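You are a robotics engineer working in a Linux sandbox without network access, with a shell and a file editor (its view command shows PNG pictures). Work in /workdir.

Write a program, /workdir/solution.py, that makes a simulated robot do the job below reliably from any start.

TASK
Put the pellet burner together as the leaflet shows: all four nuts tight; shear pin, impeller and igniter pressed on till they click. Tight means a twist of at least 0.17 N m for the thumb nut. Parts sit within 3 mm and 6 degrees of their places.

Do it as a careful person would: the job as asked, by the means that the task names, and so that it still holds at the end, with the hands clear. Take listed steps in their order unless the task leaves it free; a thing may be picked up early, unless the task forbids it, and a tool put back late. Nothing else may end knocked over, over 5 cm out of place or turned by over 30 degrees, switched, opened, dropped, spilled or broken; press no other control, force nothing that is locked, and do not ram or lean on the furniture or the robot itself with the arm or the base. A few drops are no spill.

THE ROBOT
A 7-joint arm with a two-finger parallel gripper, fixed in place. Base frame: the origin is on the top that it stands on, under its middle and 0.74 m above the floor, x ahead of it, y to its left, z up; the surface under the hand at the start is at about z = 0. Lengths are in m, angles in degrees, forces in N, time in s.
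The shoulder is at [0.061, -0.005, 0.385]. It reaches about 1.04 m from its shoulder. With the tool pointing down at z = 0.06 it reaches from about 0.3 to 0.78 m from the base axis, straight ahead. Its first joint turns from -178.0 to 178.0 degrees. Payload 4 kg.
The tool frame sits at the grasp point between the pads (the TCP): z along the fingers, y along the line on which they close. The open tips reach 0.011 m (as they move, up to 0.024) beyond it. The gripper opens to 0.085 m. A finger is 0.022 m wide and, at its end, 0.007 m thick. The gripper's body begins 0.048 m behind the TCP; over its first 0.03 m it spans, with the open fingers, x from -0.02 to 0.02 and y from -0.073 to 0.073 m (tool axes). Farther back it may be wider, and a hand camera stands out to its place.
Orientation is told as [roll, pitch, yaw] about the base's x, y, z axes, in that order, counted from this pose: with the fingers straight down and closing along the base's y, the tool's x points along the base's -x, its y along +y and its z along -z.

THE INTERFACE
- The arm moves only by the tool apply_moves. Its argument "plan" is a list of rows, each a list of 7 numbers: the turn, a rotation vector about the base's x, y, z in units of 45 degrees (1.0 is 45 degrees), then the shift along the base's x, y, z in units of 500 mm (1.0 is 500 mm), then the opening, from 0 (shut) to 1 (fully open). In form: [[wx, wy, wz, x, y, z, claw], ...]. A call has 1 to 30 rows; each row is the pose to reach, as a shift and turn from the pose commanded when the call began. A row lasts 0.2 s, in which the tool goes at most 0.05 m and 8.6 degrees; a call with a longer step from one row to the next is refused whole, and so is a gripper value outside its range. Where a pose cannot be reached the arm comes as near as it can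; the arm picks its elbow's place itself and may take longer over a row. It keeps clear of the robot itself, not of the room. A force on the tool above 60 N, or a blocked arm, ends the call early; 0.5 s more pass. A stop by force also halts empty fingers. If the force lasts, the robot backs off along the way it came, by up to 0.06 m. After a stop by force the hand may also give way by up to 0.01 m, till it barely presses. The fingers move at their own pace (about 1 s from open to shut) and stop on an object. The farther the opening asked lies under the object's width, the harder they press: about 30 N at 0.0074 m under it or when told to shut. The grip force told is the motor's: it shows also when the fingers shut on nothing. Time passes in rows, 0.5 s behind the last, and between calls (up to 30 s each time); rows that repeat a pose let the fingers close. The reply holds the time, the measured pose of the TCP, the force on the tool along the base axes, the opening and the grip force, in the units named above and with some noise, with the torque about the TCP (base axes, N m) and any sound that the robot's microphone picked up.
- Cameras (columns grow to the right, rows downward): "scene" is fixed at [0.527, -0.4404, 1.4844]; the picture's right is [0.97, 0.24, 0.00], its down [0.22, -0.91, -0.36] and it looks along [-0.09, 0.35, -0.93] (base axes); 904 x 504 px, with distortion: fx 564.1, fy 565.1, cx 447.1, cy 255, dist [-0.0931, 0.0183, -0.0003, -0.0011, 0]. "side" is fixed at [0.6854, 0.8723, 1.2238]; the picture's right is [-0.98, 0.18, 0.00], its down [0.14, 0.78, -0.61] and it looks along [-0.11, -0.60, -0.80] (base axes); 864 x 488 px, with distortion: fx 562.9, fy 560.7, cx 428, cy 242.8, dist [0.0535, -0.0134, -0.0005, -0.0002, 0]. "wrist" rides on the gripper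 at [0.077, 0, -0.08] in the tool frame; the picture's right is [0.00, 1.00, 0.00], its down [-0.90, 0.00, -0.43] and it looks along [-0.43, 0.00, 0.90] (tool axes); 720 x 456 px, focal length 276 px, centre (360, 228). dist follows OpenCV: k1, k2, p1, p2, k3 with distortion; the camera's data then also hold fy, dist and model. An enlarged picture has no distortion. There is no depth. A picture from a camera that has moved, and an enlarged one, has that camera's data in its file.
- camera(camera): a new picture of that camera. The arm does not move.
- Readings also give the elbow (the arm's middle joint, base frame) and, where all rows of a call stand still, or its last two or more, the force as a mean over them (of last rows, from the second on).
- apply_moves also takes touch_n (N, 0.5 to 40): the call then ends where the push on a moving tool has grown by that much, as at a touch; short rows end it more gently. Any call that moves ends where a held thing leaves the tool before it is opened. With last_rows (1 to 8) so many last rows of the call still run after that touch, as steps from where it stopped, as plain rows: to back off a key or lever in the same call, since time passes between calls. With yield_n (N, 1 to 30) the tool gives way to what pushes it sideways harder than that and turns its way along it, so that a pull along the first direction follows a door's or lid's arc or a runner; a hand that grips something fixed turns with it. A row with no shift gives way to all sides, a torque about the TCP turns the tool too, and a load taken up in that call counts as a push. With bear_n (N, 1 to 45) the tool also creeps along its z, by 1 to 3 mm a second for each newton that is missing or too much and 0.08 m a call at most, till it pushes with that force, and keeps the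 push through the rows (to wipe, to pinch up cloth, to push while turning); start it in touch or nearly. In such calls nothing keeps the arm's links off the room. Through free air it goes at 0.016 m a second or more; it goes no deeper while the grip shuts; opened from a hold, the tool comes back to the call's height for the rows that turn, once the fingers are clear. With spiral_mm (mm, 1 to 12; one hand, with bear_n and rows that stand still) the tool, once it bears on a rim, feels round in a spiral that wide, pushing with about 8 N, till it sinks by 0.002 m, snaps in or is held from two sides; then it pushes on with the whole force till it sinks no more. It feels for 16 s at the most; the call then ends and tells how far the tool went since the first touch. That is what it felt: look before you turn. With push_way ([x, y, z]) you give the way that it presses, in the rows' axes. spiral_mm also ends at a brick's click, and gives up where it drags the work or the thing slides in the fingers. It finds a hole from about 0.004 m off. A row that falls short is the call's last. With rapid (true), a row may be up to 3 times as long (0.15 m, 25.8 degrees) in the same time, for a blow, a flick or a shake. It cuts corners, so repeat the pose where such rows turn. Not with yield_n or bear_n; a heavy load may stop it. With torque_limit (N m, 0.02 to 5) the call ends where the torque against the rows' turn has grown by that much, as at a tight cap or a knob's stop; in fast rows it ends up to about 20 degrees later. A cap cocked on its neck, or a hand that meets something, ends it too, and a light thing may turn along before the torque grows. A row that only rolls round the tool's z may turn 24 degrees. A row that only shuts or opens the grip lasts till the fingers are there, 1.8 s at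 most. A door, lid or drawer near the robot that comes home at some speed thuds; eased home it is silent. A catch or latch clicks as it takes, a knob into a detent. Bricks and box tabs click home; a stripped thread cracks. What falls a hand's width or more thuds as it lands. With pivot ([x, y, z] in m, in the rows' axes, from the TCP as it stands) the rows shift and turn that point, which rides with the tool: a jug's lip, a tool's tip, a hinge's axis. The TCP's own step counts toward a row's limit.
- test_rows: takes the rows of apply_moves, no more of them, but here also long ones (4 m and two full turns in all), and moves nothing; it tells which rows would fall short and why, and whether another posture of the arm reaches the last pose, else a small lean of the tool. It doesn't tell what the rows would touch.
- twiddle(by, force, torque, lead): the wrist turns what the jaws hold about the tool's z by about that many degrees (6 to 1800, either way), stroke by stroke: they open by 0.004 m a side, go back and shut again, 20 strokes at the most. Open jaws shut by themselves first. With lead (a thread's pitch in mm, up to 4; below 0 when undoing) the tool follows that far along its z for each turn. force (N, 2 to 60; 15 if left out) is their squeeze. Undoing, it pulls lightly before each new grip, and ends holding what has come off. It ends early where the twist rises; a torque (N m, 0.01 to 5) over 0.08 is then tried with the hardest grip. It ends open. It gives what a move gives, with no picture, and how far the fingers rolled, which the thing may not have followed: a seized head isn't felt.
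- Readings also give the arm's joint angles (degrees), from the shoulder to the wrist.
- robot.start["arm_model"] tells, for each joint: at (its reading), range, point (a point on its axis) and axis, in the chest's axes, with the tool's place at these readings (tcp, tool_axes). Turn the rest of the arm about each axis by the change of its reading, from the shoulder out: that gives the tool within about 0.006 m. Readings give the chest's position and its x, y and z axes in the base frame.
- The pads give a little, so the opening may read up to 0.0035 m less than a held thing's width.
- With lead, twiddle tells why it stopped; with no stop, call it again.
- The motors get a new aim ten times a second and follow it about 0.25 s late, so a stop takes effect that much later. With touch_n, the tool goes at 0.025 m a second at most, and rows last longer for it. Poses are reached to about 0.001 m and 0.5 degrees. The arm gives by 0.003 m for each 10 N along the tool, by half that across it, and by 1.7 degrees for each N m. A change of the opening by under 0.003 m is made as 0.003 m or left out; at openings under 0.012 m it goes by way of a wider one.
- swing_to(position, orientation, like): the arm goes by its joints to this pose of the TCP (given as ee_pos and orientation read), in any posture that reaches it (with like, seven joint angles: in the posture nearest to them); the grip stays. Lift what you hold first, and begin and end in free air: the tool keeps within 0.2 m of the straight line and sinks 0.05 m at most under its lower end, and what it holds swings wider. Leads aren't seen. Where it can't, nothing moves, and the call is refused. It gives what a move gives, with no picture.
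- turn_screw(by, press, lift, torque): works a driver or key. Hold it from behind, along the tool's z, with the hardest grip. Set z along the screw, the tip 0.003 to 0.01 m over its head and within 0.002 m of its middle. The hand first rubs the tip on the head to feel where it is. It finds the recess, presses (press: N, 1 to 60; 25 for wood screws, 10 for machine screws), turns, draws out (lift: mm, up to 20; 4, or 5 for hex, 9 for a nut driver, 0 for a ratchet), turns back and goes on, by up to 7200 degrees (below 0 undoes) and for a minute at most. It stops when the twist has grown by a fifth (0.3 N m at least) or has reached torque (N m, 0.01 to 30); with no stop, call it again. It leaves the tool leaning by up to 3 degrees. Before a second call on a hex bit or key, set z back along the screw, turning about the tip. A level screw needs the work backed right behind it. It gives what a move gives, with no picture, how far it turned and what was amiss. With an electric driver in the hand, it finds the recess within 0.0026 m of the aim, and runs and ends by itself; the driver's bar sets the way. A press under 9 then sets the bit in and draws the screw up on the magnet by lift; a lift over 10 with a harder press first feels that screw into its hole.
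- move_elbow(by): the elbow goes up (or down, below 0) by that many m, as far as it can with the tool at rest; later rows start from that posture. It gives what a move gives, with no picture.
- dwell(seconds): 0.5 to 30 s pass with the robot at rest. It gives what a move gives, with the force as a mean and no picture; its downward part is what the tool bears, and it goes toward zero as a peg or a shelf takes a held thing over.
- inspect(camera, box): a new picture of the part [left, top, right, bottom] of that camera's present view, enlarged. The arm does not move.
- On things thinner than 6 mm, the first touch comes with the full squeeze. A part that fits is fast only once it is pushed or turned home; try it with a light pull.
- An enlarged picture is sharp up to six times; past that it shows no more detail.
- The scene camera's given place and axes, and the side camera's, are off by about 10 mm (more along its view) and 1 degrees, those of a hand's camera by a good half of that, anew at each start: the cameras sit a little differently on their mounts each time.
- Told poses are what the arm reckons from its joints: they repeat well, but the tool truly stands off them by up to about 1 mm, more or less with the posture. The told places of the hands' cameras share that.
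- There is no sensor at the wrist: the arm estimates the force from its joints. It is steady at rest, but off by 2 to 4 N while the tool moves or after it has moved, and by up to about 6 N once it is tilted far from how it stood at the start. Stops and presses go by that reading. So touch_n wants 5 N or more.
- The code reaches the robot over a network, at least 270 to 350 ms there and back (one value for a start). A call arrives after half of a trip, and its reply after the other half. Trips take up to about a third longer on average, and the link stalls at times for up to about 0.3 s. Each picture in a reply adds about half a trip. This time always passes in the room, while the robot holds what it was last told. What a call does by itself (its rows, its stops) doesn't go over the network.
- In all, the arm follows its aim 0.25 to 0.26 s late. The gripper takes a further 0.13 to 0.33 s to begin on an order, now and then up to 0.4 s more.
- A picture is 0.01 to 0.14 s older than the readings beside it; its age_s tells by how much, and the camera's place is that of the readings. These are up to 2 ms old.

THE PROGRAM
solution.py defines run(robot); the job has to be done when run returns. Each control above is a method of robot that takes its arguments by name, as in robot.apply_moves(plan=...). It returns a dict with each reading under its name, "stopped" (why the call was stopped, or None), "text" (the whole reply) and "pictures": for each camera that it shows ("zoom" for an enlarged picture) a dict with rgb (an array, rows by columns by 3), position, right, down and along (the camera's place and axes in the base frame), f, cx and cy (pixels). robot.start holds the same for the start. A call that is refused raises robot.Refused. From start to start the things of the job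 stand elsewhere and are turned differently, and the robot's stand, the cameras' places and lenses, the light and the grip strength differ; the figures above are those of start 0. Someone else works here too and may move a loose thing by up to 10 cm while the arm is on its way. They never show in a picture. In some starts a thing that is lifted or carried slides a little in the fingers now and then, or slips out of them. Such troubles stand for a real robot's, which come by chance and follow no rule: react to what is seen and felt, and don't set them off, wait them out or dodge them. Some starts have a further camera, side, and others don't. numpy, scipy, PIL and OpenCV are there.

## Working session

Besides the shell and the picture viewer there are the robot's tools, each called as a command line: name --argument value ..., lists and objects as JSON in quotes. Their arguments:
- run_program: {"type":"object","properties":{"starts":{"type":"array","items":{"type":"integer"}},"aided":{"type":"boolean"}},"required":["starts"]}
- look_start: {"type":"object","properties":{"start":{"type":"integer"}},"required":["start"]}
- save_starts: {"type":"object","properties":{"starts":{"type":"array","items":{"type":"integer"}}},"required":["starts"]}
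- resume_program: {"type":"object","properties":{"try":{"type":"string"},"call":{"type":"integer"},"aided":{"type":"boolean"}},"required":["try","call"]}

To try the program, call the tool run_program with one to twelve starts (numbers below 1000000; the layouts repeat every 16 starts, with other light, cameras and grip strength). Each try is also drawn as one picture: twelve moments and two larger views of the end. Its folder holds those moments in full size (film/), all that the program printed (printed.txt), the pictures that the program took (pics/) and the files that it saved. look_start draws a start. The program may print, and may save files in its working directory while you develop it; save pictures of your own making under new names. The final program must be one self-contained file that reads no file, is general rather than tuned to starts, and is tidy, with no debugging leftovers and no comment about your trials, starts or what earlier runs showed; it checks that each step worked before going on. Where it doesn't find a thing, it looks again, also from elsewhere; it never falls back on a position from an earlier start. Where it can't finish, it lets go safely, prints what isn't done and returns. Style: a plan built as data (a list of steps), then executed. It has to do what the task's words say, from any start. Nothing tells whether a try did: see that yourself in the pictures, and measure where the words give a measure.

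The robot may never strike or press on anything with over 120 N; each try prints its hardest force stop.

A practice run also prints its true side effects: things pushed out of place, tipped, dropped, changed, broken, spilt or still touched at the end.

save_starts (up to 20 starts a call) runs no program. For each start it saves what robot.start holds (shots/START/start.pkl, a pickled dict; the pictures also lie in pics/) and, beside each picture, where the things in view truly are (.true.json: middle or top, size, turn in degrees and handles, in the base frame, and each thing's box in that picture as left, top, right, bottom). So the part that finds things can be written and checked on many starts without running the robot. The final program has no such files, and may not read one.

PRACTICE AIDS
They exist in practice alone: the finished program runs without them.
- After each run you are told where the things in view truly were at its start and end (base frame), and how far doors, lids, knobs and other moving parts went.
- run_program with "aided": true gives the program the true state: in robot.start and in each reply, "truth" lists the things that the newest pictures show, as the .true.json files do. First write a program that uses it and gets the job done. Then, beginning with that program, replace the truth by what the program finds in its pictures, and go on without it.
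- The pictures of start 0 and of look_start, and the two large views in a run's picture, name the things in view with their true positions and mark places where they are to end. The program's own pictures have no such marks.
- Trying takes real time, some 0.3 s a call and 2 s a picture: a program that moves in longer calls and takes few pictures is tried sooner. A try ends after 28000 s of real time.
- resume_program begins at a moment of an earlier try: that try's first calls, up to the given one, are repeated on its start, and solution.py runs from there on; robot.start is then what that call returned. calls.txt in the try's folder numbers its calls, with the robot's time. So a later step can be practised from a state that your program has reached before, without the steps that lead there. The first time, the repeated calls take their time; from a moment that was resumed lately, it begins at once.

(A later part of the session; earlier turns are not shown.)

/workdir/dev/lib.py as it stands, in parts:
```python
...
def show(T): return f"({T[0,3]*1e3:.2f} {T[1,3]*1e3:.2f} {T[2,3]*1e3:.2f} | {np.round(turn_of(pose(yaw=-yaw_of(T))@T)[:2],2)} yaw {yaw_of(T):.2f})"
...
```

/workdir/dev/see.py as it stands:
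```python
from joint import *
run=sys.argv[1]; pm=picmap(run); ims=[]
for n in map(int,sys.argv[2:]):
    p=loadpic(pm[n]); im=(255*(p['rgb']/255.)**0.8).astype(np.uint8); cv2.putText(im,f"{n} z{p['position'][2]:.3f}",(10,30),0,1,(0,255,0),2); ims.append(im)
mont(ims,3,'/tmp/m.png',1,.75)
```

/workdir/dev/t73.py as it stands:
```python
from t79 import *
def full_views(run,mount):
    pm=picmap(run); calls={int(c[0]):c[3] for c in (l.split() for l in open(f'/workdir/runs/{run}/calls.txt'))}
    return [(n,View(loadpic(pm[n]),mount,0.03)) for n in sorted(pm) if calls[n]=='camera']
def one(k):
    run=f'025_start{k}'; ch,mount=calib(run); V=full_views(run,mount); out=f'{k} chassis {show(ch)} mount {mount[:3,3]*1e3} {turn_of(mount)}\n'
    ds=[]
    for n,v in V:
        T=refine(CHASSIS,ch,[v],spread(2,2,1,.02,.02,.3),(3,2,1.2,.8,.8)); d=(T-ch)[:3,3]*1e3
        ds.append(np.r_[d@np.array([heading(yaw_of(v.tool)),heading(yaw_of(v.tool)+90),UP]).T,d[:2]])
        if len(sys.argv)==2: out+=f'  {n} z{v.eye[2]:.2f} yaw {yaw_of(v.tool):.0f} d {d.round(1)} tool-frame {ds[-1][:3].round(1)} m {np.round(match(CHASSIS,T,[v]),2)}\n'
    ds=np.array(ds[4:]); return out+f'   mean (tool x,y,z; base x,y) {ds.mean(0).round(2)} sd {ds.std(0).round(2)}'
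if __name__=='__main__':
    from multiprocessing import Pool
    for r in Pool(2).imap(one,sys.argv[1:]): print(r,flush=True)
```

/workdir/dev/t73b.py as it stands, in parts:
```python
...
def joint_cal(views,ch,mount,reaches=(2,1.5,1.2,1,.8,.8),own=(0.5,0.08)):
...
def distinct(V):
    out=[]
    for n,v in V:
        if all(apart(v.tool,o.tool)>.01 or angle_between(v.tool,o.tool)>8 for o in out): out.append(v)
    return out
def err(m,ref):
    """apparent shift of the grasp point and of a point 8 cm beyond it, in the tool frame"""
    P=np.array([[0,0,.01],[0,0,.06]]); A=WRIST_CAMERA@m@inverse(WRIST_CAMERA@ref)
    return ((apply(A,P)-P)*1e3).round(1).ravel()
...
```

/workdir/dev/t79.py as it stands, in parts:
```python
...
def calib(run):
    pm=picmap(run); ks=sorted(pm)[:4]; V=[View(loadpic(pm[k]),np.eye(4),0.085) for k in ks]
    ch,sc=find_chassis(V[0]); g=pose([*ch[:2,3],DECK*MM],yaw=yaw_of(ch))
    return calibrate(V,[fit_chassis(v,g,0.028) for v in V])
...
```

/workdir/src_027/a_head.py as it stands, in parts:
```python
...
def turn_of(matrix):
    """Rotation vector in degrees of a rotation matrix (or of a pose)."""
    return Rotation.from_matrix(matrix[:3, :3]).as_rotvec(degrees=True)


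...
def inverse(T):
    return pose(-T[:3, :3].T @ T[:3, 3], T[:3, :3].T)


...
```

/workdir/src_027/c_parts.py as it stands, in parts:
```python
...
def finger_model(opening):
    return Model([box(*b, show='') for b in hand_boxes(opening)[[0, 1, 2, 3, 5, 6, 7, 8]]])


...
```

```bash
cd /workdir; sed -n 140,420p src/h_scout.py
```

```text
        """Places to look from, not used lately, that together show the whole table and above all what was seen least."""
        spots, options = self.bench.open_spots(0.04), []
        slants = [(25.5, 0.48), (10, 0.48)] + [(10, 0.34), (-10, 0.34), (-25, 0.25)] * bool(self.stations)
        for bearing, radius, slant in itertools.product(range(-120, 121, 10), (0.3, 0.42, 0.55), slants):
            T = self.station(bearing, radius, *slant)
            fresh = all(apart(T, used) > 0.1 for used in self.stations[-10:])
            at_ease = np.isfinite(self.kinematics.strain(T)) and self.kinematics.posture(T)[1] > -12
            if fresh and at_ease and self.hand.room(T) >= TRAVEL_ROOM:
                options.append((T, self.shown_from(T, spots)))
        chosen, worth = [], 0.4 ** sum((self.shown_from(T, spots) for T in self.stations[-10:]), np.zeros(len(spots)))
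        least = worth.sum() / 60
        while options and len(chosen) < 5:
            T, shown = max(options, key=lambda option: worth[option[1]].sum())
            if worth[shown].sum() < least:
                break
            chosen.append(T)
            worth[shown] = 0
        self.stations += chosen
        return sorted(chosen, key=lambda T: self.kinematics.bearing(T[:3, 3]))

    def note_leads(self, view, centre, reach, anyhow=False):
        """Notes where in the view, within reach of centre, each missing thing may lie.  One that has been handled may
        have fallen, and is also looked for on its side and on the chassis; with anyhow, all are."""
        bench, others = self.bench, self.bench.bodies()
        table = bench.spots(0.004)
        table = table[view.inside(view.project(table), 5)]
        table = table[~mask_at(view.covered(others + [view.fingers]), view.project(table + 0.015 * UP))]
        if len(table) < 100:
            return
        view, masks = view.without(bench.burner()), colour_masks(view, table[::len(table) // 500 + 1])
        for kind in self.missing():
            spots, fallen = [table], anyhow or kind.name in self.handled
            for perches in map(bench.perches, (0, 0.012, 0.025, 0.04, 0.055) if fallen and kind.grips else ()):
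                spots.append(perches[view.sees(perches + 0.008 * UP, others)])
            spots = np.vstack(spots)
            spots = spots[np.linalg.norm((spots - centre)[:, :2], axis=1) < reach]
            for rest in ways_to_lie(kind) if fallen else ways_to_lie(kind)[:1]:
                propped = kind.rolls and tilt_of(rest) > 1
                places = spots[bench.over_chassis(spots, 0.07)] if propped else spots
                found = search(kind, self.model_of(kind), rest, view, masks, places, others)
                self.leads += [Thing(kind, T, score - tilt_of(rest) / 2000) for score, T in found if score > POSSIBLE]

    def follow_leads(self):
        """Takes the best leads for true; a doubtful one only after a closer look, an unusual one after two."""
        leads, self.leads, refuted = sorted(self.leads, key=lambda lead: -lead.score), [], []
        for lead in leads:
            doubts = [other for other in refuted if other.kind is lead.kind]
            if lead.kind not in self.missing() or any(overlap(lead, other) for other in self.bench.things + doubts):
                continue
            if lead.stands and lead.score >= (LIKELY if lead.kind.name in SCENERY else SURE):
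                self.admit(lead)
            elif len(doubts) < 4 and lead.kind.name not in SCENERY:
                rivals = [other for other in leads if other.kind is lead.kind and overlap(lead, other)]
                rivals = {(round(tilt_of(other.pose) / 20), round(other.middle[2] / 0.02)): other for other in rivals[::-1]}
                thing = self.visit([lead, *(other for other in rivals.values() if other is not lead)])
                if thing and (thing.stands or self.borne_out(thing)):
                    self.admit(thing)
                else:
                    refuted.append(lead)

    def admit(self, thing):
        self.bench.things.append(thing)
        if thing.kind.name == 'stand':
            self.bench.things += [Thing(KINDS[name], thing.pose @ IN_STAND[name]) for name in sorted(self.in_stand)]

    def visit(self, guesses, attempt=0):
        """Has a close look at a place; gives the one of these things that is there, if any is."""
        self.hand.go_to_look(self.hand.viewpoint(guesses[0].middle, 0.26, guesses[0].corners, attempt))
        view = self.hand.look(guesses[0].corners, 0.02)
        best = max(guesses, key=lambda thing: self.refit(thing, view, 8 * MM))
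        return best if best.score > LIKELY else None

    def borne_out(self, thing):
        """Looks at an oddly lying thing from elsewhere; True if one pose fits this view and the one it was found in."""
        first = thing.pose, self.last_view
        self.visit([thing], 1)
        second, others = (thing.pose, self.last_view), self.bench.bodies([thing])
        fits = [fit_in_both(thing.kind, T, view, other, others) for (T, view), (_, other) in ((first, second), (second, first))]
        thing.score, thing.pose = max(fits, key=lambda fit: fit[0])
        return thing.score > LIKELY

    def resting_poses(self, thing, eye):
        """The poses, near its present one and on the same line of sight, in which a thing can lie at rest."""
        if thing.kind.name in self.in_stand:
            yield thing.pose
        elif not thing.kind.rolls:
            ground = self.bench.over_chassis(thing.middle[None])[0] * DECK * MM
            for rest in thing.kind.rests:
                up = max((thing.pose[:3, :3] @ (rest @ alike)[2, :3] for alike in thing.kind.alike), key=lambda up: up[2])
                angle = np.degrees(np.arccos(min(up[2], 1)))
                if angle < 30:
                    yield grounded(thing.kind, turned(thing.pose, angle * unit(np.cross(up, UP)), thing.middle), eye, ground)

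    def best_fit(self, kind, guesses, shifts, stray, view, others):
        """The best (score, pose) that comes of the guesses, each moved by one of the shifts."""
        model, trials, fits = self.model_of(kind), [], []
        for T in guesses:
            scores = scan(model, T, shifts, view, 1.2 * MM, model.radius / 20, others)
            trials.append((scores.max(), shifted(T, shifts[scores.argmax()])))
        for _, T in sorted(trials, key=lambda trial: -trial[0])[:len(trials) // 8 + 1][:8]:
            T = refine(model, T, [view], stray, (3, 2, 1.5, 1, 1), others, turn(yaw_of(T) * UP))
            hit, seen = match(model, T, [view], others)
            points = apply(T, model.wire)
            sunk, afloat = -points[:, 2].min() / MM, min(points[:, 2].min(), clearance(points[::4], others).min()) / MM
            fits.append((hit / kind.usual * min(1, seen / 0.5) - max(0, sunk - 2) / 12 - max(0, afloat - 8) / 30, T))
        return max(fits, key=lambda fit: fit[0])

    def fit_auger(self, kind, fit, stray, view, others):
        """Betters a (score, pose) of the auger, whose flight also matches when it is screwed along or rolled aside."""
        for _ in range(2):
            along = grid(0.075, 0, 0, step=0.5 * MM) @ fit[1][:3, :3].T
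            fit = max(fit, self.best_fit(kind, screwed(kind, fit[1]), along, stray, view, others), key=lambda fit: fit[0])
            if not POSSIBLE < fit[0] < 0.95:
                break
            aside, shifts = sidestepped(kind, fit[1], view.eye), grid(MM, MM, 0, step=MM)
            fit = max(fit, self.best_fit(kind, aside, shifts, stray, view, others), key=lambda fit: fit[0])
        return fit

    def fit_near(self, thing, view, reach):
        """The best (score, pose) of a lying thing within reach of its present pose."""
        kind, shifts = thing.kind, grid(reach, reach, 0, step=1.5 * MM)
        others = self.bench.furniture() if kind.name == 'stand' else self.bench.bodies([thing])
        resting, free = spread(3, 3, 0.4, 0.4, 0.4, 4), spread(3, 3, 2, 4 + 8 * kind.rolls, 4, 4)
        fits = [self.best_fit(kind, variants(kind, T), shifts, resting, view, others)
                for T in self.resting_poses(thing, view.eye)]
        score, T = max(fits, key=lambda fit: fit[0], default=(-np.inf, None))
        if score < SURE and kind.grips:
            fit = self.best_fit(kind, variants(kind, thing.pose), shifts, free, view, others)
            score, T = fit if fit[0] > score + 0.1 else (score, T)
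        if kind.rolls:
            score, T = self.fit_auger(kind, (score, T), free, view, others)
        elif POSSIBLE < score < 0.95 and kind.period:
            spun = [T @ pose(yaw=yaw) for yaw in range(-kind.period // 2, kind.period // 2, 6)]
            fit = self.best_fit(kind, spun, grid(3 * MM, 3 * MM, 0, step=1.5 * MM), resting, view, others)
            score, T = fit if fit[0] > score + 0.1 else (score, T)
        return score, T

    def refit(self, thing, view, reach):
        """Fits a lying thing anew within about reach of its pose, and tells how well it matches."""
        view = view.without(self.bench.burner([thing]))
        score, T = self.fit_near(thing, view, reach)
        for other in (1.5 * MM, 2 * reach):
            if score < SURE:
                score, T = max((score, T), self.fit_near(thing, view, other), key=lambda fit: fit[0])
        if not thing.kind.period:
            T = T @ pose(yaw=turn_of(inverse(T) @ thing.pose)[2])
        if score > LIKELY:
            thing.pose = by_label(thing, T, view, self.bench.bodies([thing])) if thing.kind.name == 'fan' else T
        thing.score, self.last_view = score, view
        return score

    def needed(self):
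        return [kind for kind in self.missing() if kind.name not in SCENERY]

    def survey(self):
        """Looks over the whole table, from new places each time, until all parts are found or it has done so thrice."""
        for attempt in range(3):
            views = []
            for T in self.next_stations():
                with contextlib.suppress(Trouble):
                    self.hand.go_to_look(T)
                    views.append(self.hand.panorama())
            if self.bench.leaflet is None and views:
                self.bench.leaflet = find_leaflet(self.bench.chassis, views)
            while views:
                self.note_leads(views[-1], views.pop().eye, 0.55, anyhow=attempt == 2)
            self.follow_leads()
            if not self.needed():
                return

    def forget(self, thing):
        """Gives a thing up for lost, with the stand and all in it if it is one of these."""
        names = self.in_stand | {'stand'}
        lost = [other for other in self.bench.things if other.kind.name in names] if thing.kind.name in names else [thing]
        self.bench.things = [other for other in self.bench.things if other not in lost]

    def look_round(self, place):
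        """Finds anew what is missing or has been moved: round this place first, then everywhere."""
        place, spots = place * [1, 1, 0], self.bench.open_spots(0.02)
        spots = unseen = np.vstack([place, spots[np.linalg.norm(spots - place, axis=1) < 0.15]])
        for attempt in range(3):
            self.hand.go_to_look(self.hand.viewpoint(place, 0.36, unseen if len(unseen) > 3 else spots, attempt))
            view = self.hand.panorama()
            unseen = unseen[~view.sees(unseen, self.bench.furniture())]
            for thing in self.bench.loose():
                near = np.linalg.norm((thing.middle - place)[:2]) < 0.22 and thing.kind.name not in self.in_stand
                shown = view.sees(thing.corners, self.bench.bodies([thing])).mean() > 0.8
                if near and shown and self.refit(thing, view, 4 * MM) < LIKELY:
                    self.forget(thing)
            self.note_leads(view, place, 0.3)
            self.leads += [Thing(KINDS[name], stand.pose @ T, POSSIBLE)
                           for stand in self.bench.named('stand') for name, T in IN_STAND.items()]
            self.follow_leads()
            if not self.needed():
                return
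        self.survey()

    def find_again(self, thing):
        name = thing.kind.name
        if name in self.in_stand:
            self.in_stand.remove(name)
            if not self.visit(self.bench.named('stand')):
                self.in_stand.add(name)
        self.forget(thing)
        self.leads.append(Thing(thing.kind, thing.pose, POSSIBLE))
        self.look_round(thing.middle)

    def follow_up(self, thing):
        """Finds out from here how a thing lies that has just been let go or pushed, and looks for it if it is gone."""
        if self.refit(thing, self.hand.look(thing.corners, 0.02), 12 * MM) < LIKELY:
            self.find_again(thing)
```

```bash
cd /workdir/dev; cat > t92.py <<'E'
from t73b import *
k=sys.argv[1]; run=f'027_start{k}'; ch,mount=calib(run); V=full_views(run,mount); D=distinct(V)
for v in D[:4]: v.fingers=(finger_model(.085),v.tool)
rch,ref,o=joint_cal(D,ch,mount,(3,3,2,2,1.5,1.2,1,.8,.8))
print(k,len(D),show(ch),show(rch),err(mount,ref),turn_of(mount@inverse(ref)).round(2),(o.std(0)*[1e3,1e3,1e3,57,57,57]).round(2))
E
python t92.py 92 & python t92.py 93; wait; python see.py 027_start92 822 827 831 840 843 852 869 875 903 917 953 962
```

```text
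93 24 (407.88 11.33 60.00 | [0. 0.] yaw -44.97) (408.08 11.56 60.00 | [0. 0.] yaw -45.07) [-0.1  0.1  0.  -0.1  0.1  0. ] [-0.03  0.01 -0.08] [0.56 0.59 0.35 0.06 0.06 0.05]
92 28 (365.58 -54.56 60.00 | [0. 0.] yaw -135.14) (365.40 -54.76 60.00 | [0. 0.] yaw -134.99) [-0.2 -0.2 -0.1 -0.  -0.2 -0.1] [ 0.16 -0.05  0.17] [0.36 0.43 0.52 0.07 0.08 0.05]
```

View /tmp/m.png

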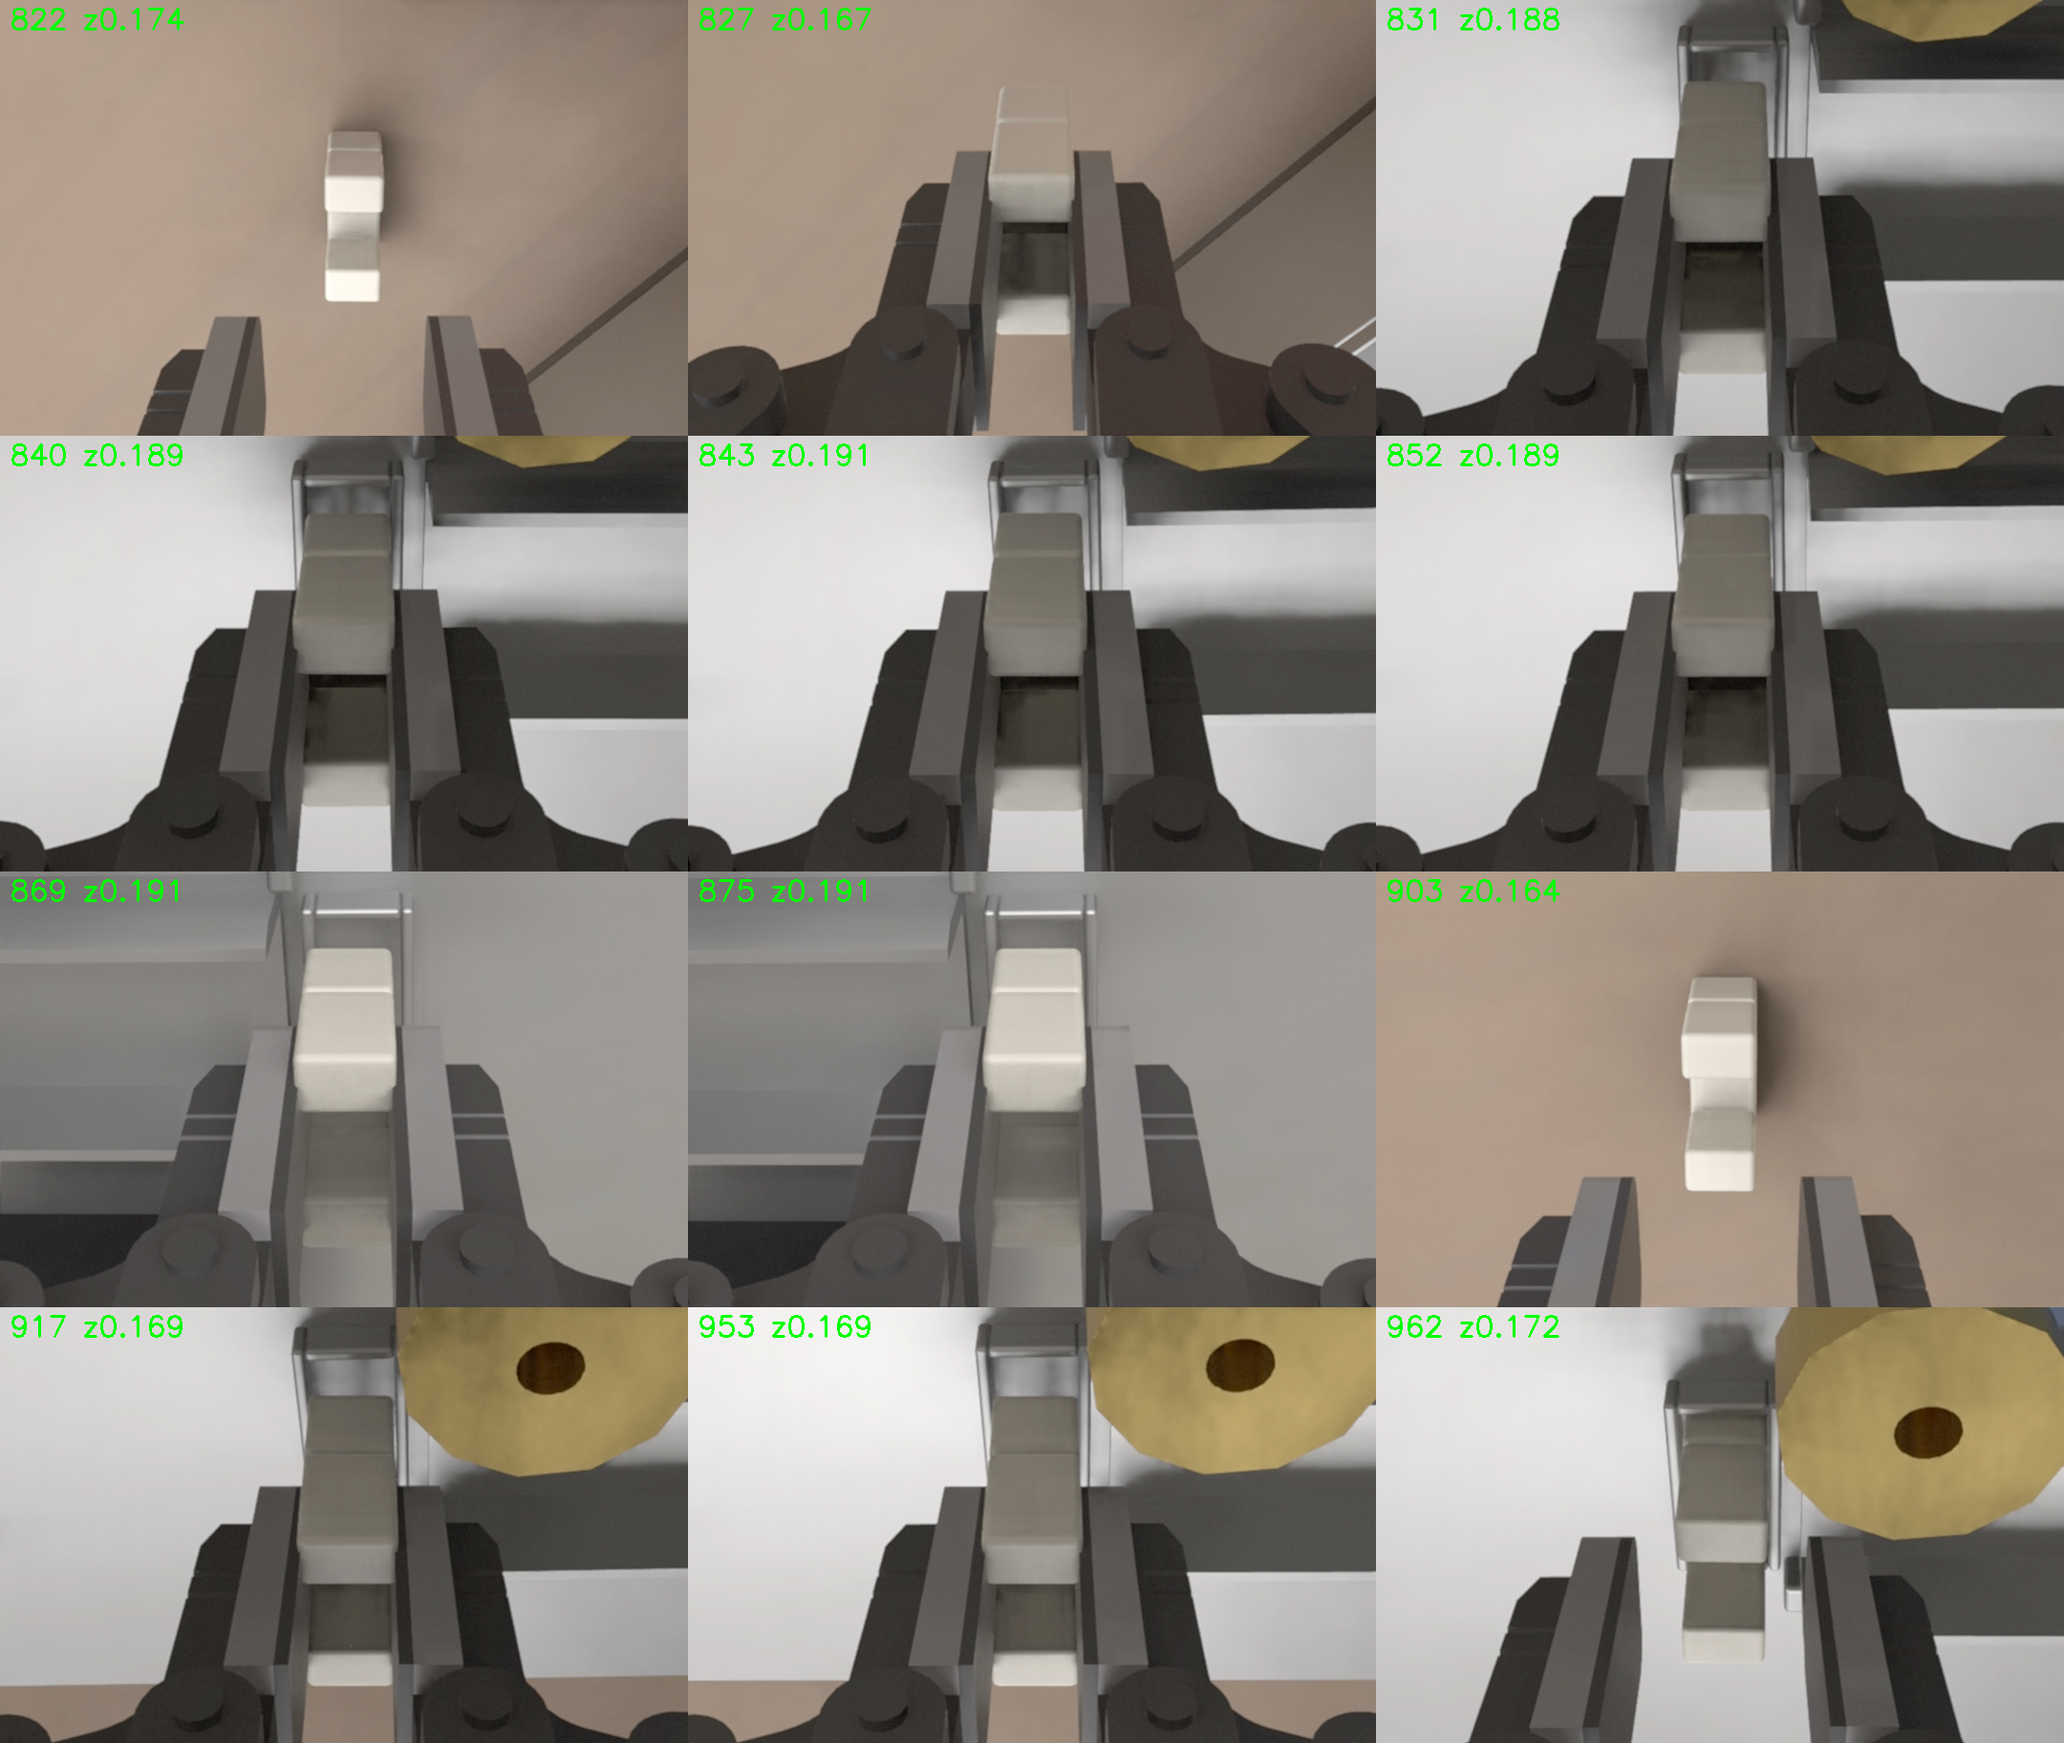

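```bash
cd /workdir/dev; grep -n "bearing" -A8 ../src/c_parts.py | head -70; grep -n "def chassis_model" -A32 ../src/c_parts.py; sed -n 1,200p ../src/g_hand.py
```

```text
58:def bearing_model():
59-    return Model([box(-5.9, 5.9, -15, 15, 0, 12, 'white'), box(-5.9, 5.9, -15, -6.9, 12, 27.6, 'white', 'st'),
60-                  box(-5.9, 5.9, 6.9, 15, 12, 27.6, 'white', 'st')])
61-
62-
63-def motor_model():
64-    coupling = [box(21.4, 56, -10, 10, 5.8, 12.5, 'grey', 'fs'), line(circle(3.3, 43.1, 0, 12), 12.5)]
65-    for side in (-1, 1):
66-        wall, lip = (rect(21.4, 56, *sorted((side * inner, side * 10))) for inner in (6.7, 8.1))
20:def chassis_model():
21-    pieces = [box(-180.3, 180.3, -97.9, 97.9, -DECK, 0, show='t'), line(circle(20.3, *FAN_AT, 20), 0),
22-              line(circle(32.7, *POT_AT, 20), 0), line(circle(5.8, *IGNITER_AT, 20), 0),
23-              box(-52.1, 76.2, AXIS - 16.6, AXIS + 16.6, 0, 4.7, show='t'),
24-              box(-72.2, -55.3, AXIS - 17.1, AXIS + 17.1, 0, 7, show='t')]
25-    for side, fan, pot in zip((-1, 1), FAN_STUDS, POT_STUDS):
26-        def span(a, b):
27-            return sorted((AXIS + side * a, AXIS + side * b))
28-        pieces += stud(4, 16.1, -145.6, AXIS + side * 36.1) + stud(2.5, 46, *fan) + stud(2.5, 17.2, *pot)
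29-        pieces += [box(-52.1, 76.2, *span(16.6, 20.6), 0, 17.4, show='s'),
30-                   loft(rect(-52.1, 76.2, *span(16.6, 20.6)), 17.4, rect(-52.1, 76.2, *span(16.6, 18.7)), 21.2,
31-                        show='t'),
32-                   box(-54.9, -51.4, *span(21, 26.5), 0, 8, show=''), box(75.4, 78.9, *span(21, 26.5), 0, 8, show='')]
33-        pieces += [box(x - 12, x + 12, *sorted((side * 97.9, side * 121)), -DECK, 7 - DECK, show='') for x in (-130, 130)]
34-    return Model(pieces)
35-
36-
37-def fan_model():
38-    return Model([box(-30, 30, -30, 30, 0, 25, 'dark'), line(circle(26.9, n=32), 25), line(circle(26.9, n=32), 0, -1),
39-                  cylinder(9.8, 24, 25.2, colour='blue', show='t')] + corner_holes(25) + corner_holes(0, -1))
40-
41-
42-def guard_model():
43-    rings = [line(circle(r), 6.8) for r in (21.4, 18.8, 14.4, 11.7)]
44-    return Model([box(-30, 30, -30, 30, 0, 6.8, 'blue', 'fs'), line(square(30), 8)] + rings + corner_holes(8))
45-
46-
47-def pot_model():
48-    return Model([cylinder(27.9, 0, 5, show='f', n=32, top=31.1), cylinder(31.1, 5, 59.3, 0, 0, 'dark', 'st', 32),
49-                  line(circle(28, n=32), 59.3), box(-12, 12, -74.2, 74.2, 45, 48, 'dark', 'ft')]
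50-                 + [line(circle(3.6, 0, y, 12), 48) for y in (-62.3, 62.3)])
51-
52-
# ---------------------------------------------------------------- moving among the things

LOOSE_HEIGHT = 0.105     # no loose thing is taller
TRAVEL_ROOM = 0.02
SNAG = 16.0              # N by which a lift may grow heavier


def raised(T, height):
    return shifted(T, max(0.0, height - T[2, 3]) * UP)


class Hand(Arm):
    """The arm with the bench round it and the thing that it carries (load, at in_hand in the tool's frame)."""

    def __init__(self, robot):
        self.bench = self.load = self.in_hand = self.load_width = self.goal = None
        super().__init__(robot)

    def note(self, reply):
        super().note(reply)
        if self.load:
            self.load.pose = self.tool @ self.in_hand
        return reply

    def holds(self):
        return self.reply['grip_force'] > 5 and -5 * MM < self.width - self.load_width < 9 * MM

    def hold(self):
        return Hold(None, inverse(self.in_hand), self.load_width)

    def room(self, tool):
        """How far the arm, the hand and its load stay from everything else with the tool there."""
        bench, load = self.bench, self.load
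        gaps = [bench.hand_gap(tool, self.width, [load], TRAVEL_ROOM), bench.arm_gap(tool)]
        if load:
            gaps.append(gap(bounds(load.kind.model), tool @ self.in_hand, bench.obstacles([load]), TRAVEL_ROOM))
        return min(gaps)

    def hang(self, tool):
        """How far the hand and its load reach below the tool point."""
        points = (hand_boxes(self.width) * MM)[:, CORNER_PICKS].reshape(-1, 3)
        if self.load:
            points = np.vstack([points, apply(self.in_hand, self.load.kind.model.corners)])
        return -(points @ tool[2, :3]).min()

    def route(self, goal):
        """The lowest way that passes over everything: poses to rise through, to swing through and to come down through."""
        kinematics, routes = self.kinematics, []
        lowest = LOOSE_HEIGHT + max(self.hang(self.aim), self.hang(goal))
        heights = lowest + np.array([0, 0.03, 0.06, 0.09, 0.13, 0.17, 0.22, 0.28])
        for outward, height in itertools.product((0, -0.12, 0.1, -0.25), heights):
            tops = [kinematics.within_reach(raised(T, height)) for T in (self.aim, goal)]
            ends = [kinematics.within_reach(shifted(T, outward * heading(kinematics.bearing(T[:3, 3])))) for T in tops]
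            way = kinematics.way(*ends)
            aside = [T for top, end in zip(tops, ends) if outward for T in strides([end, top], 0.03, 90)]
            rooms = [self.room(T) for T in way + aside]
            least = min(rooms)
            if outward or min(T[2, 3] - self.hang(T) for T in way) < LOOSE_HEIGHT - 0.015:
                least = min(least, TRAVEL_ROOM / 2)
            legs = int(abs(kinematics.posture(way[-1])[0] - kinematics.posture(way[0])[0]) / 65) + 1
            swings = [way[k] for k in np.linspace(0, len(way) - 1, legs + 1).astype(int)[1:]]
            routes.append((least + np.mean(rooms) / 8, least, [tops[0], ends[0]], swings, tops[1]))
            if least >= (TRAVEL_ROOM / 2 if outward else TRAVEL_ROOM):
                break
        _, least, *legs = max(routes, key=lambda route: route[0])
        if least < min(3 * MM, self.room(self.aim), self.room(goal)) - MM:
            raise Trouble('there is no free way')
        return legs

    def travel(self, goal, **options):
        """Goes up, over and down to the goal; the options hold for the way down."""
        self.goal = goal
        if np.linalg.norm((goal - self.aim)[:2, 3]) > 0.02 or angle_between(goal, self.aim) > 12:
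            rise, swings, top = self.route(goal)
            if apart(rise[-1], self.aim) > 2 * MM:
                self.go([raised(self.aim, min(rise[0][2, 3], self.aim[2, 3] + 0.06)), *rise])
            for T in swings:
                self.swing(T)
            if apart(self.aim, goal) > 0.04:
                self.go([top, raised(goal, min(top[2, 3], goal[2, 3] + 0.035))])
        self.go([goal], **options)

    def lift_off(self):
        """Lifts the load clear of where it lies; from under the robot's plate it is drawn out sideways.
        False if it is caught on something."""
        if self.room(self.aim) >= TRAVEL_ROOM:
            return True
        rises, model = [z * UP for z in np.arange(0.008, 0.11, 0.015)], self.load.kind.model
        path = [shifted(self.aim, rises[3])]

        def room(aside):
            poses = [shifted(self.aim, aside + rise) for rise in rises]
            reached = np.isfinite(self.kinematics.strain(poses[0]))
            return min(map(self.room, poses[1:])) + self.room(poses[0]) + self.room(between(self.aim, poses[0], 0.6)) + reached

        if min(gap(bounds(model), shifted(self.load.pose, rise), [(BASE, np.eye(4))], 0.01) for rise in rises) < 5 * MM:
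            aside = max((length * heading(angle) for length in (0.03, 0.06) for angle in range(0, 360, 30)), key=room)
            path = [shifted(self.aim, shift) for shift in (rises[0], rises[0] + aside, rises[3] + aside)]
        return self.follow(path, step=0.005, touch_n=SNAG)

    def settle(self, T):
        """Takes out what the tool stands beside T."""
        for _ in range(3):
            miss = (T[:3, 3] - self.tool[:3, 3]) * [1, 1, 0]
            if np.linalg.norm(miss) > 0.4 * MM:
                self.go([shifted(self.aim, 0.55 * miss)])

    def go_to_look(self, T):
        """Goes there and opens the empty fingers, so that they hide little."""
        self.travel(T)
        if self.opening < FULL_OPENING - MM and self.bench.hand_gap(self.aim, FULL_OPENING) > 5 * MM and not self.load:
            self.grip(FULL_OPENING)

    def viewpoint(self, place, distance, points, attempt=0):
        """A free tool pose whose camera looks at place from about that far and sees as many of the points as can be.
        The first attempt looks straight down, the others at a slant and from other sides."""
        options, bearing = [], self.kinematics.bearing(place)
        best_side, best_lean = ((0, 25.5), (60, 0), (-60, 0), (0, -15))[attempt % 4]
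        for side, lean, extra in itertools.product(range(-90, 91, 30), (40, 25.5, 12, 0, -15, -30), (0, 0.06, 0.13)):
            T = hand_pose([0, 0, 0], bearing + side, lean)
            camera = T @ WRIST_CAMERA
            wanted = shifted(T, place - (distance + extra) * camera[:3, 2] - camera[:3, 3])
            T = self.kinematics.within_reach(raised(wanted, LOOSE_HEIGHT + 0.03))
            cost = abs(side - best_side) / 90 + abs(lean - best_lean) / 30 + (extra + apart(T, wanted)) / 0.05
            repeated = attempt > 0 and apart(T, self.aim) < 0.06
            options.append((cost + 3 * repeated + self.kinematics.strain(T) + self.bench.doubt(T), T))

        def hidden(T):
            camera = Camera(T @ WRIST_CAMERA, self.mount, FULL_OPENING)
            seen = camera.sees(points[::len(points) // 150 + 1], self.bench.furniture())
            return 8 * (1 - seen.mean()) if self.room(T) >= TRAVEL_ROOM else np.inf, None

        best = cheapest(options, hidden)
        if best is None:
            raise Trouble('there is nowhere to look from')
        return best[1]
```

```bash
cd /workdir; for d in runs/02[024]_start*; do awk '/FIT bearing/{p=1} /FIT motor/{p=0} p' $d/log.txt | grep -E "choose|sink|sits" | cut -c1-150 | sed "s|^|$(basename $d) |" | sed -E 's/ vs-truth.*//; s/ cost.*//; s/\[[0-9]+ [0-9]+s\] //' | awk '{printf "%s ", (NR==1?$0:substr($0,12))} END{print ""}' | sed -E 's/check sits bearing [0-9.]+ \([^)]*\)//; s/ r\[.*//' ; done
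```

```text
020_start16 choose == bearing hold (0.0 0.0 34.2 | [0. 0.] 90.0) w 12  sink by 12.5 -> 0.2 off [ 0.35 -0.05]    d[ 0.14 -0.21  0.02]
020_start17 choose == bearing hold (-0.0 -4.0 36.0 | [ -0. -12.] 90.0) w 12  sink by 12.0 -> 7.6 off [ 0.03 -0.54]   sink by 11.5 -> 0.5 off [-0.37  0.79]    d[0.58 0.69 0.39]
020_start18 choose == bearing hold (4.0 5.5 35.9 | [-12.4 -15.6  -1.7] -86.6) w 12  sink by 11.9 -> 7.4 off [-0.12  0.58]   sink by 12.1 -> 7.5 off [-0.41  0.79]   sink by 11.9 -> 7.7 off [ 0.41 -0.98]   sink by 12.0 -> 7.6 off [0.11 0.81]   sink by 11.9 -> 0.8 off [-0.01  0.1 ]    d[-0.05  0.6   0.45]
020_start21 choose == bearing hold (0.0 4.0 36.0 | [ -0. -12.] -90.0) w 12  sink by 12.0 -> 7.0 off [-0.25  0.07]   sink by 11.8 -> 0.2 off [-0.67  0.31]    d[0.8  0.69 0.7 ]
020_start24 choose == bearing hold (5.0 -0.0 36.5 | [  0. -16.] 180.0) w 30  sink by 28.0 -> -59.6 off [299.6  207.49]   choose == bearing hold (0.0 5.5 36.3 | [ -0. -16.] -90.0) w 12  sink by 11.9 -> 7.9 off [0.08 0.14]   sink by 11.7 -> 1.0 off [-0.34  0.6 ]    d[0.21 0.49 0.35]
020_start26 choose == bearing hold (0.0 1.6 35.1 | [0. 5.] 90.0) w 12  sink by 11.9 -> 1.0 off [-0.01 -0.1 ]    d[0.23 0.06 0.63]
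020_start32 choose == bearing hold (0.0 0.0 34.2 | [0. 0.] 90.0) w 12  sink by 11.9 -> 6.9 off [0.07 0.09]   sink by 11.8 -> 7.1 off [-1.34  0.28]   sink by 11.6 -> 7.0 off [ 0.29 -1.52]   sink by 11.8 -> 7.0 off [1.36 0.55]   sink by 11.8 -> 0.2 off [-0.22  0.31]    d[ 0.21 -0.18 -0.07]
020_start33 choose == bearing hold (-0.0 -4.0 36.0 | [ -0. -12.] 90.0) w 12  sink by 12.2 -> 7.1 off [-0.65  0.02]   sink by 12.3 -> 0.5 off [-0.1   0.35]    d[0.39 0.33 0.86]
020_start34 choose == bearing hold (3.9 4.0 35.6 | [-12.2 -11.7  -1.3] -87.5) w 12  sink by 12.0 -> 0.4 off [ 0.32 -0.48]    d[ 0.48 -0.02  0.36]
020_start35 choose == bearing hold (-0.0 -2.6 35.5 | [-0. -8.] 90.0) w 12  sink by 12.0 -> 0.8 off [-0.15 -0.08]    d[ 0.67 -0.76  0.41]
020_start36 choose == bearing hold (-0.0 -4.0 36.0 | [ -0. -12.] 90.0) w 12  sink by 11.7 -> 7.2 off [-0.62 -0.06]   sink by 11.9 -> 7.8 off [-1.2  0.7]   sink by 12.5 -> 8.0 off [ 0.38 -1.05]   sink by 11.3 -> 7.9 off [0.64 1.04]   sink by 11.6 -> 7.5 off [-0.5  -0.38]   sink by 11.6 -> 8.1 off [ 1.43 -0.57]   sink by 12.2 -> 8.0 off [-0.56  1.39]   sink by 11.6 -> 8.1 off [-0.55 -0.98]   sink by 28.0 -> -58.9 off [-271.47  445.09]   choose == bearing hold (-0.0 -5.5 36.3 | [ -0. -16.] 90.0) w 12  sink by 12.0 -> 0.9 off [0.15 0.07]    d[0.01 0.22 0.03]
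020_start37 choose == bearing hold (0.0 4.0 36.0 | [ -0. -12.] -90.0) w 12  sink by 12.1 -> 7.5 off [0.53 0.83]   sink by 11.7 -> 0.2 off [-0.9   0.29]    d[0.08 0.43 0.63]
022_start38 choose == bearing hold (0.0 0.0 34.2 | [0. 0.] 90.0) w 12  sink by 12.1 -> 4.0 off [ 0.21 -0.36]   sink by 28.0 -> -50.6 off [-180.03  -34.1 ]   choose == bearing hold (-0.0 -5.5 36.3 | [ -0. -16.] 90.0) w 12  sink by 11.9 -> 0.5 off [0.35 0.06]    d[ 0.58 -0.39  0.2 ]
022_start39 choose == bearing hold (0.0 4.0 36.0 | [ -0. -12.] -90.0) w 12  sink by 12.3 -> 7.3 off [-0.01 -0.7 ]   sink by 11.9 -> 6.7 off [-0.85  0.75]   sink by 11.7 -> 7.6 off [ 0.61 -0.65]   sink by 12.1 -> 7.6 off [1.33 1.17]   sink by 11.5 -> 7.9 off [ 0.68 -0.07]   sink by 11.5 -> 7.5 off [0.74 0.41]   sink by 11.7 -> 8.1 off [-0.72  1.39]   sink by 12.1 -> 7.8 off [-1.43 -1.22]   sink by 28.0 -> -59.0 off [-270.06  445.95]   choose == bearing hold (0.0 4.7 36.6 | [ -0. -25.] -90.0) w 12  sink by 11.9 -> 7.6 off [-0.46 -0.06]   sink by 11.9 -> 0.4 off [-0.01  0.7 ]    d[-0.34  0.66  0.73]
022_start40 choose == bearing hold (5.0 -0.0 36.5 | [  0. -16.] 180.0) w 30  sink by 28.0 -> -59.7 off [299. 207.]   choose == bearing hold (0.0 5.5 36.3 | [ -0. -16.] -90.0) w 12  sink by 12.3 -> 1.0 off [ 0.05 -0.  ]    d[0.28 0.08 0.23]
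022_start41 choose == bearing hold (-0.0 -2.6 35.5 | [-0. -8.] 90.0) w 12  sink by 11.8 -> 6.6 off [-0.03 -0.06]   sink by 12.4 -> 0.2 off [-0.47  0.28]    d[0.59 0.1  0.93]
022_start42 choose == bearing hold (0.0 1.6 35.1 | [0. 5.] 90.0) w 12  sink by 12.0 -> 0.4 off [0.63 0.61]    d[ 0.65 -0.16 -0.4 ]
022_start43 choose == bearing hold (-0.0 -0.6 34.6 | [-0. -2.] 90.0) w 12  sink by 12.2 -> 7.3 off [0.64 0.05]   sink by 12.4 -> 6.6 off [-0.91 -0.21]   sink by 11.6 -> 6.8 off [ 0.89 -0.68]   sink by 11.5 -> 6.8 off [0.57 1.26]   sink by 11.3 -> 7.2 off [ 0.53 -0.35]   sink by 11.8 -> 7.2 off [ 0.58 -1.3 ]   sink by 12.2 -> 0.1 off [-0.07  0.72]    d[-1.02 -0.09  0.54]
022_start44 choose == bearing hold (0.0 0.0 34.2 | [0. 0.] 90.0) w 12  sink by 12.0 -> 0.6 off [ 0.12 -0.05]    d[-0.18 -0.37 -0.35]
022_start45 choose == bearing hold (-0.0 -1.6 35.1 | [-0. -5.] 90.0) w 12  sink by 12.2 -> 7.1 off [0.16 0.43]   sink by 11.5 -> -0.2 off [-0.74  0.62]    d[-0.    1.11 -0.08]
022_start46 choose == bearing hold (-0.0 -5.5 36.3 | [ -0. -16.] 90.0) w 12  sink by 28.0 -> -57.7 off [-300.57 -304.83]   choose == bearing hold (-0.0 -1.6 35.1 | [-0. -5.] 90.0) w 12  sink by 12.7 -> 1.2 off [0.19 0.53]    d[0.69 0.79 1.01]
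022_start47 choose == bearing hold (-0.0 -1.6 35.1 | [-0. -5.] 90.0) w 12  sink by 11.7 -> 6.4 off [-1.18 -0.01]   sink by 12.1 -> -0.1 off [-0.35  0.34]    d[ 0.44  0.24 -0.07]
022_start48 choose == bearing hold (0.0 0.0 34.2 | [0. 0.] 90.0) w 12  sink by 12.4 -> 0.2 off [-0.17  0.66]    d[ 1.1  -0.02  0.82]
022_start49 choose == bearing hold (-0.0 -2.6 35.5 | [-0. -8.] 90.0) w 12  sink by 11.8 -> 0.1 off [-0.05  0.5 ]    d[0.43 0.68 0.13]
024_start58 choose == bearing hold (0.0 1.6 35.1 | [0. 5.] 90.0) w 12  sink by 12.9 -> 6.4 off [0.81 0.82]   sink by 12.2 -> 6.6 off [0.09 1.29]   sink by 11.6 -> 0.1 off [ 0.38 -0.5 ]    d[0.65 0.29 0.73]
024_start59 choose == bearing hold (-0.0 -1.6 35.1 | [-0. -5.] 90.0) w 12  sink by 11.9 -> 6.6 off [-0.12  0.55]   sink by 12.5 -> 6.9 off [-1.1   0.22]   sink by 11.7 -> 7.1 off [-0.1  -0.68]   sink by 12.3 -> 7.0 off [0.56 0.87]   sink by 11.2 -> 7.0 off [ 0.18 -0.27]   sink by 11.7 -> 7.2 off [ 1.36 -0.5 ]   sink by 11.7 -> 0.2 off [0.02 0.63]    d[-0.95 -0.63  0.32]
024_start60 choose == bearing hold (0.0 0.0 34.2 | [0. 0.] 90.0) w 12  sink by 12.1 -> 0.4 off [-0.16 -0.15]    d[-0.   -0.7   0.26]
024_start61 choose == bearing hold (-0.0 -1.6 35.1 | [-0. -5.] 90.0) w 12  sink by 12.1 -> 0.7 off [-0.07  0.09]    d[-0.12  0.18 -0.27]
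024_start62 choose == bearing hold (-0.0 -5.5 36.3 | [ -0. -16.] 90.0) w 12  sink by 12.5 -> 8.1 off [ 0.43 -0.92]   sink by 11.3 -> 7.7 off [-0.45  0.81]   sink by 11.5 -> 0.6 off [0.38 0.2 ]    d[ 0.3  -0.3   0.62]
024_start63 choose == bearing hold (-0.0 -1.6 35.1 | [-0. -5.] 90.0) w 12  sink by 11.8 -> 6.9 off [ 0.11 -0.6 ]   sink by 11.9 -> 6.8 off [-0.33  1.23]   sink by 12.9 -> 6.9 off [-0.36 -0.78]   sink by 12.5 -> 0.1 off [-0.36  0.16]    d[0.84 0.43 0.23]
024_start64 choose == bearing hold (0.0 0.0 34.2 | [0. 0.] 90.0) w 12  sink by 11.4 -> 0.6 off [ 0.35 -0.04]    d[ 0.45  0.34 -0.08]
024_start65 choose == bearing hold (0.0 4.0 36.0 | [ -0. -12.] -90.0) w 12  sink by 12.2 -> 1.0 off [0.66 0.33]    d[0.71 0.51 0.42]
024_start66 choose == bearing hold (3.9 4.0 35.6 | [-12.2 -11.7  -1.3] -87.5) w 12  sink by 11.5 -> 6.5 off [0.09 0.46]   sink by 11.8 -> 7.1 off [-0.97  0.78]   sink by 11.9 -> 7.0 off [-0.13 -1.17]   sink by 12.0 -> 7.3 off [1.01 0.68]   sink by 12.1 -> 7.2 off [ 0.37 -0.15]   sink by 11.9 -> 7.4 off [ 1.36 -0.72]   sink by 11.1 -> 7.4 off [-0.22  1.58]   sink by 12.1 -> 7.2 off [-0.6  -0.95]   sink by 28.0 -> -59.4 off [-230.25  442.35]   choose == bearing hold (0.0 4.0 36.0 | [ -0. -12.] -90.0) w 12  sink by 11.9 -> 0.8 off [-0.04 -0.15]    d[ 0.59 -0.21  0.41]
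024_start67 choose == bearing hold (-0.0 -2.6 35.5 | [-0. -8.] 90.0) w 12  sink by 11.7 -> 0.4 off [-0.05 -0.36]    d[ 0.29 -0.06  0.53]
024_start68 choose == bearing hold (-0.0 -4.0 36.0 | [ -0. -12.] 90.0) w 12  sink by 12.0 -> 0.2 off [-0.08 -0.15]    d[ 0.6  -0.94  0.18]
024_start69 choose == bearing hold (0.0 4.0 36.0 | [ -0. -12.] -90.0) w 12  sink by 11.8 -> 0.4 off [-0.46 -0.09]    d[ 0.61 -0.58  0.65]
```

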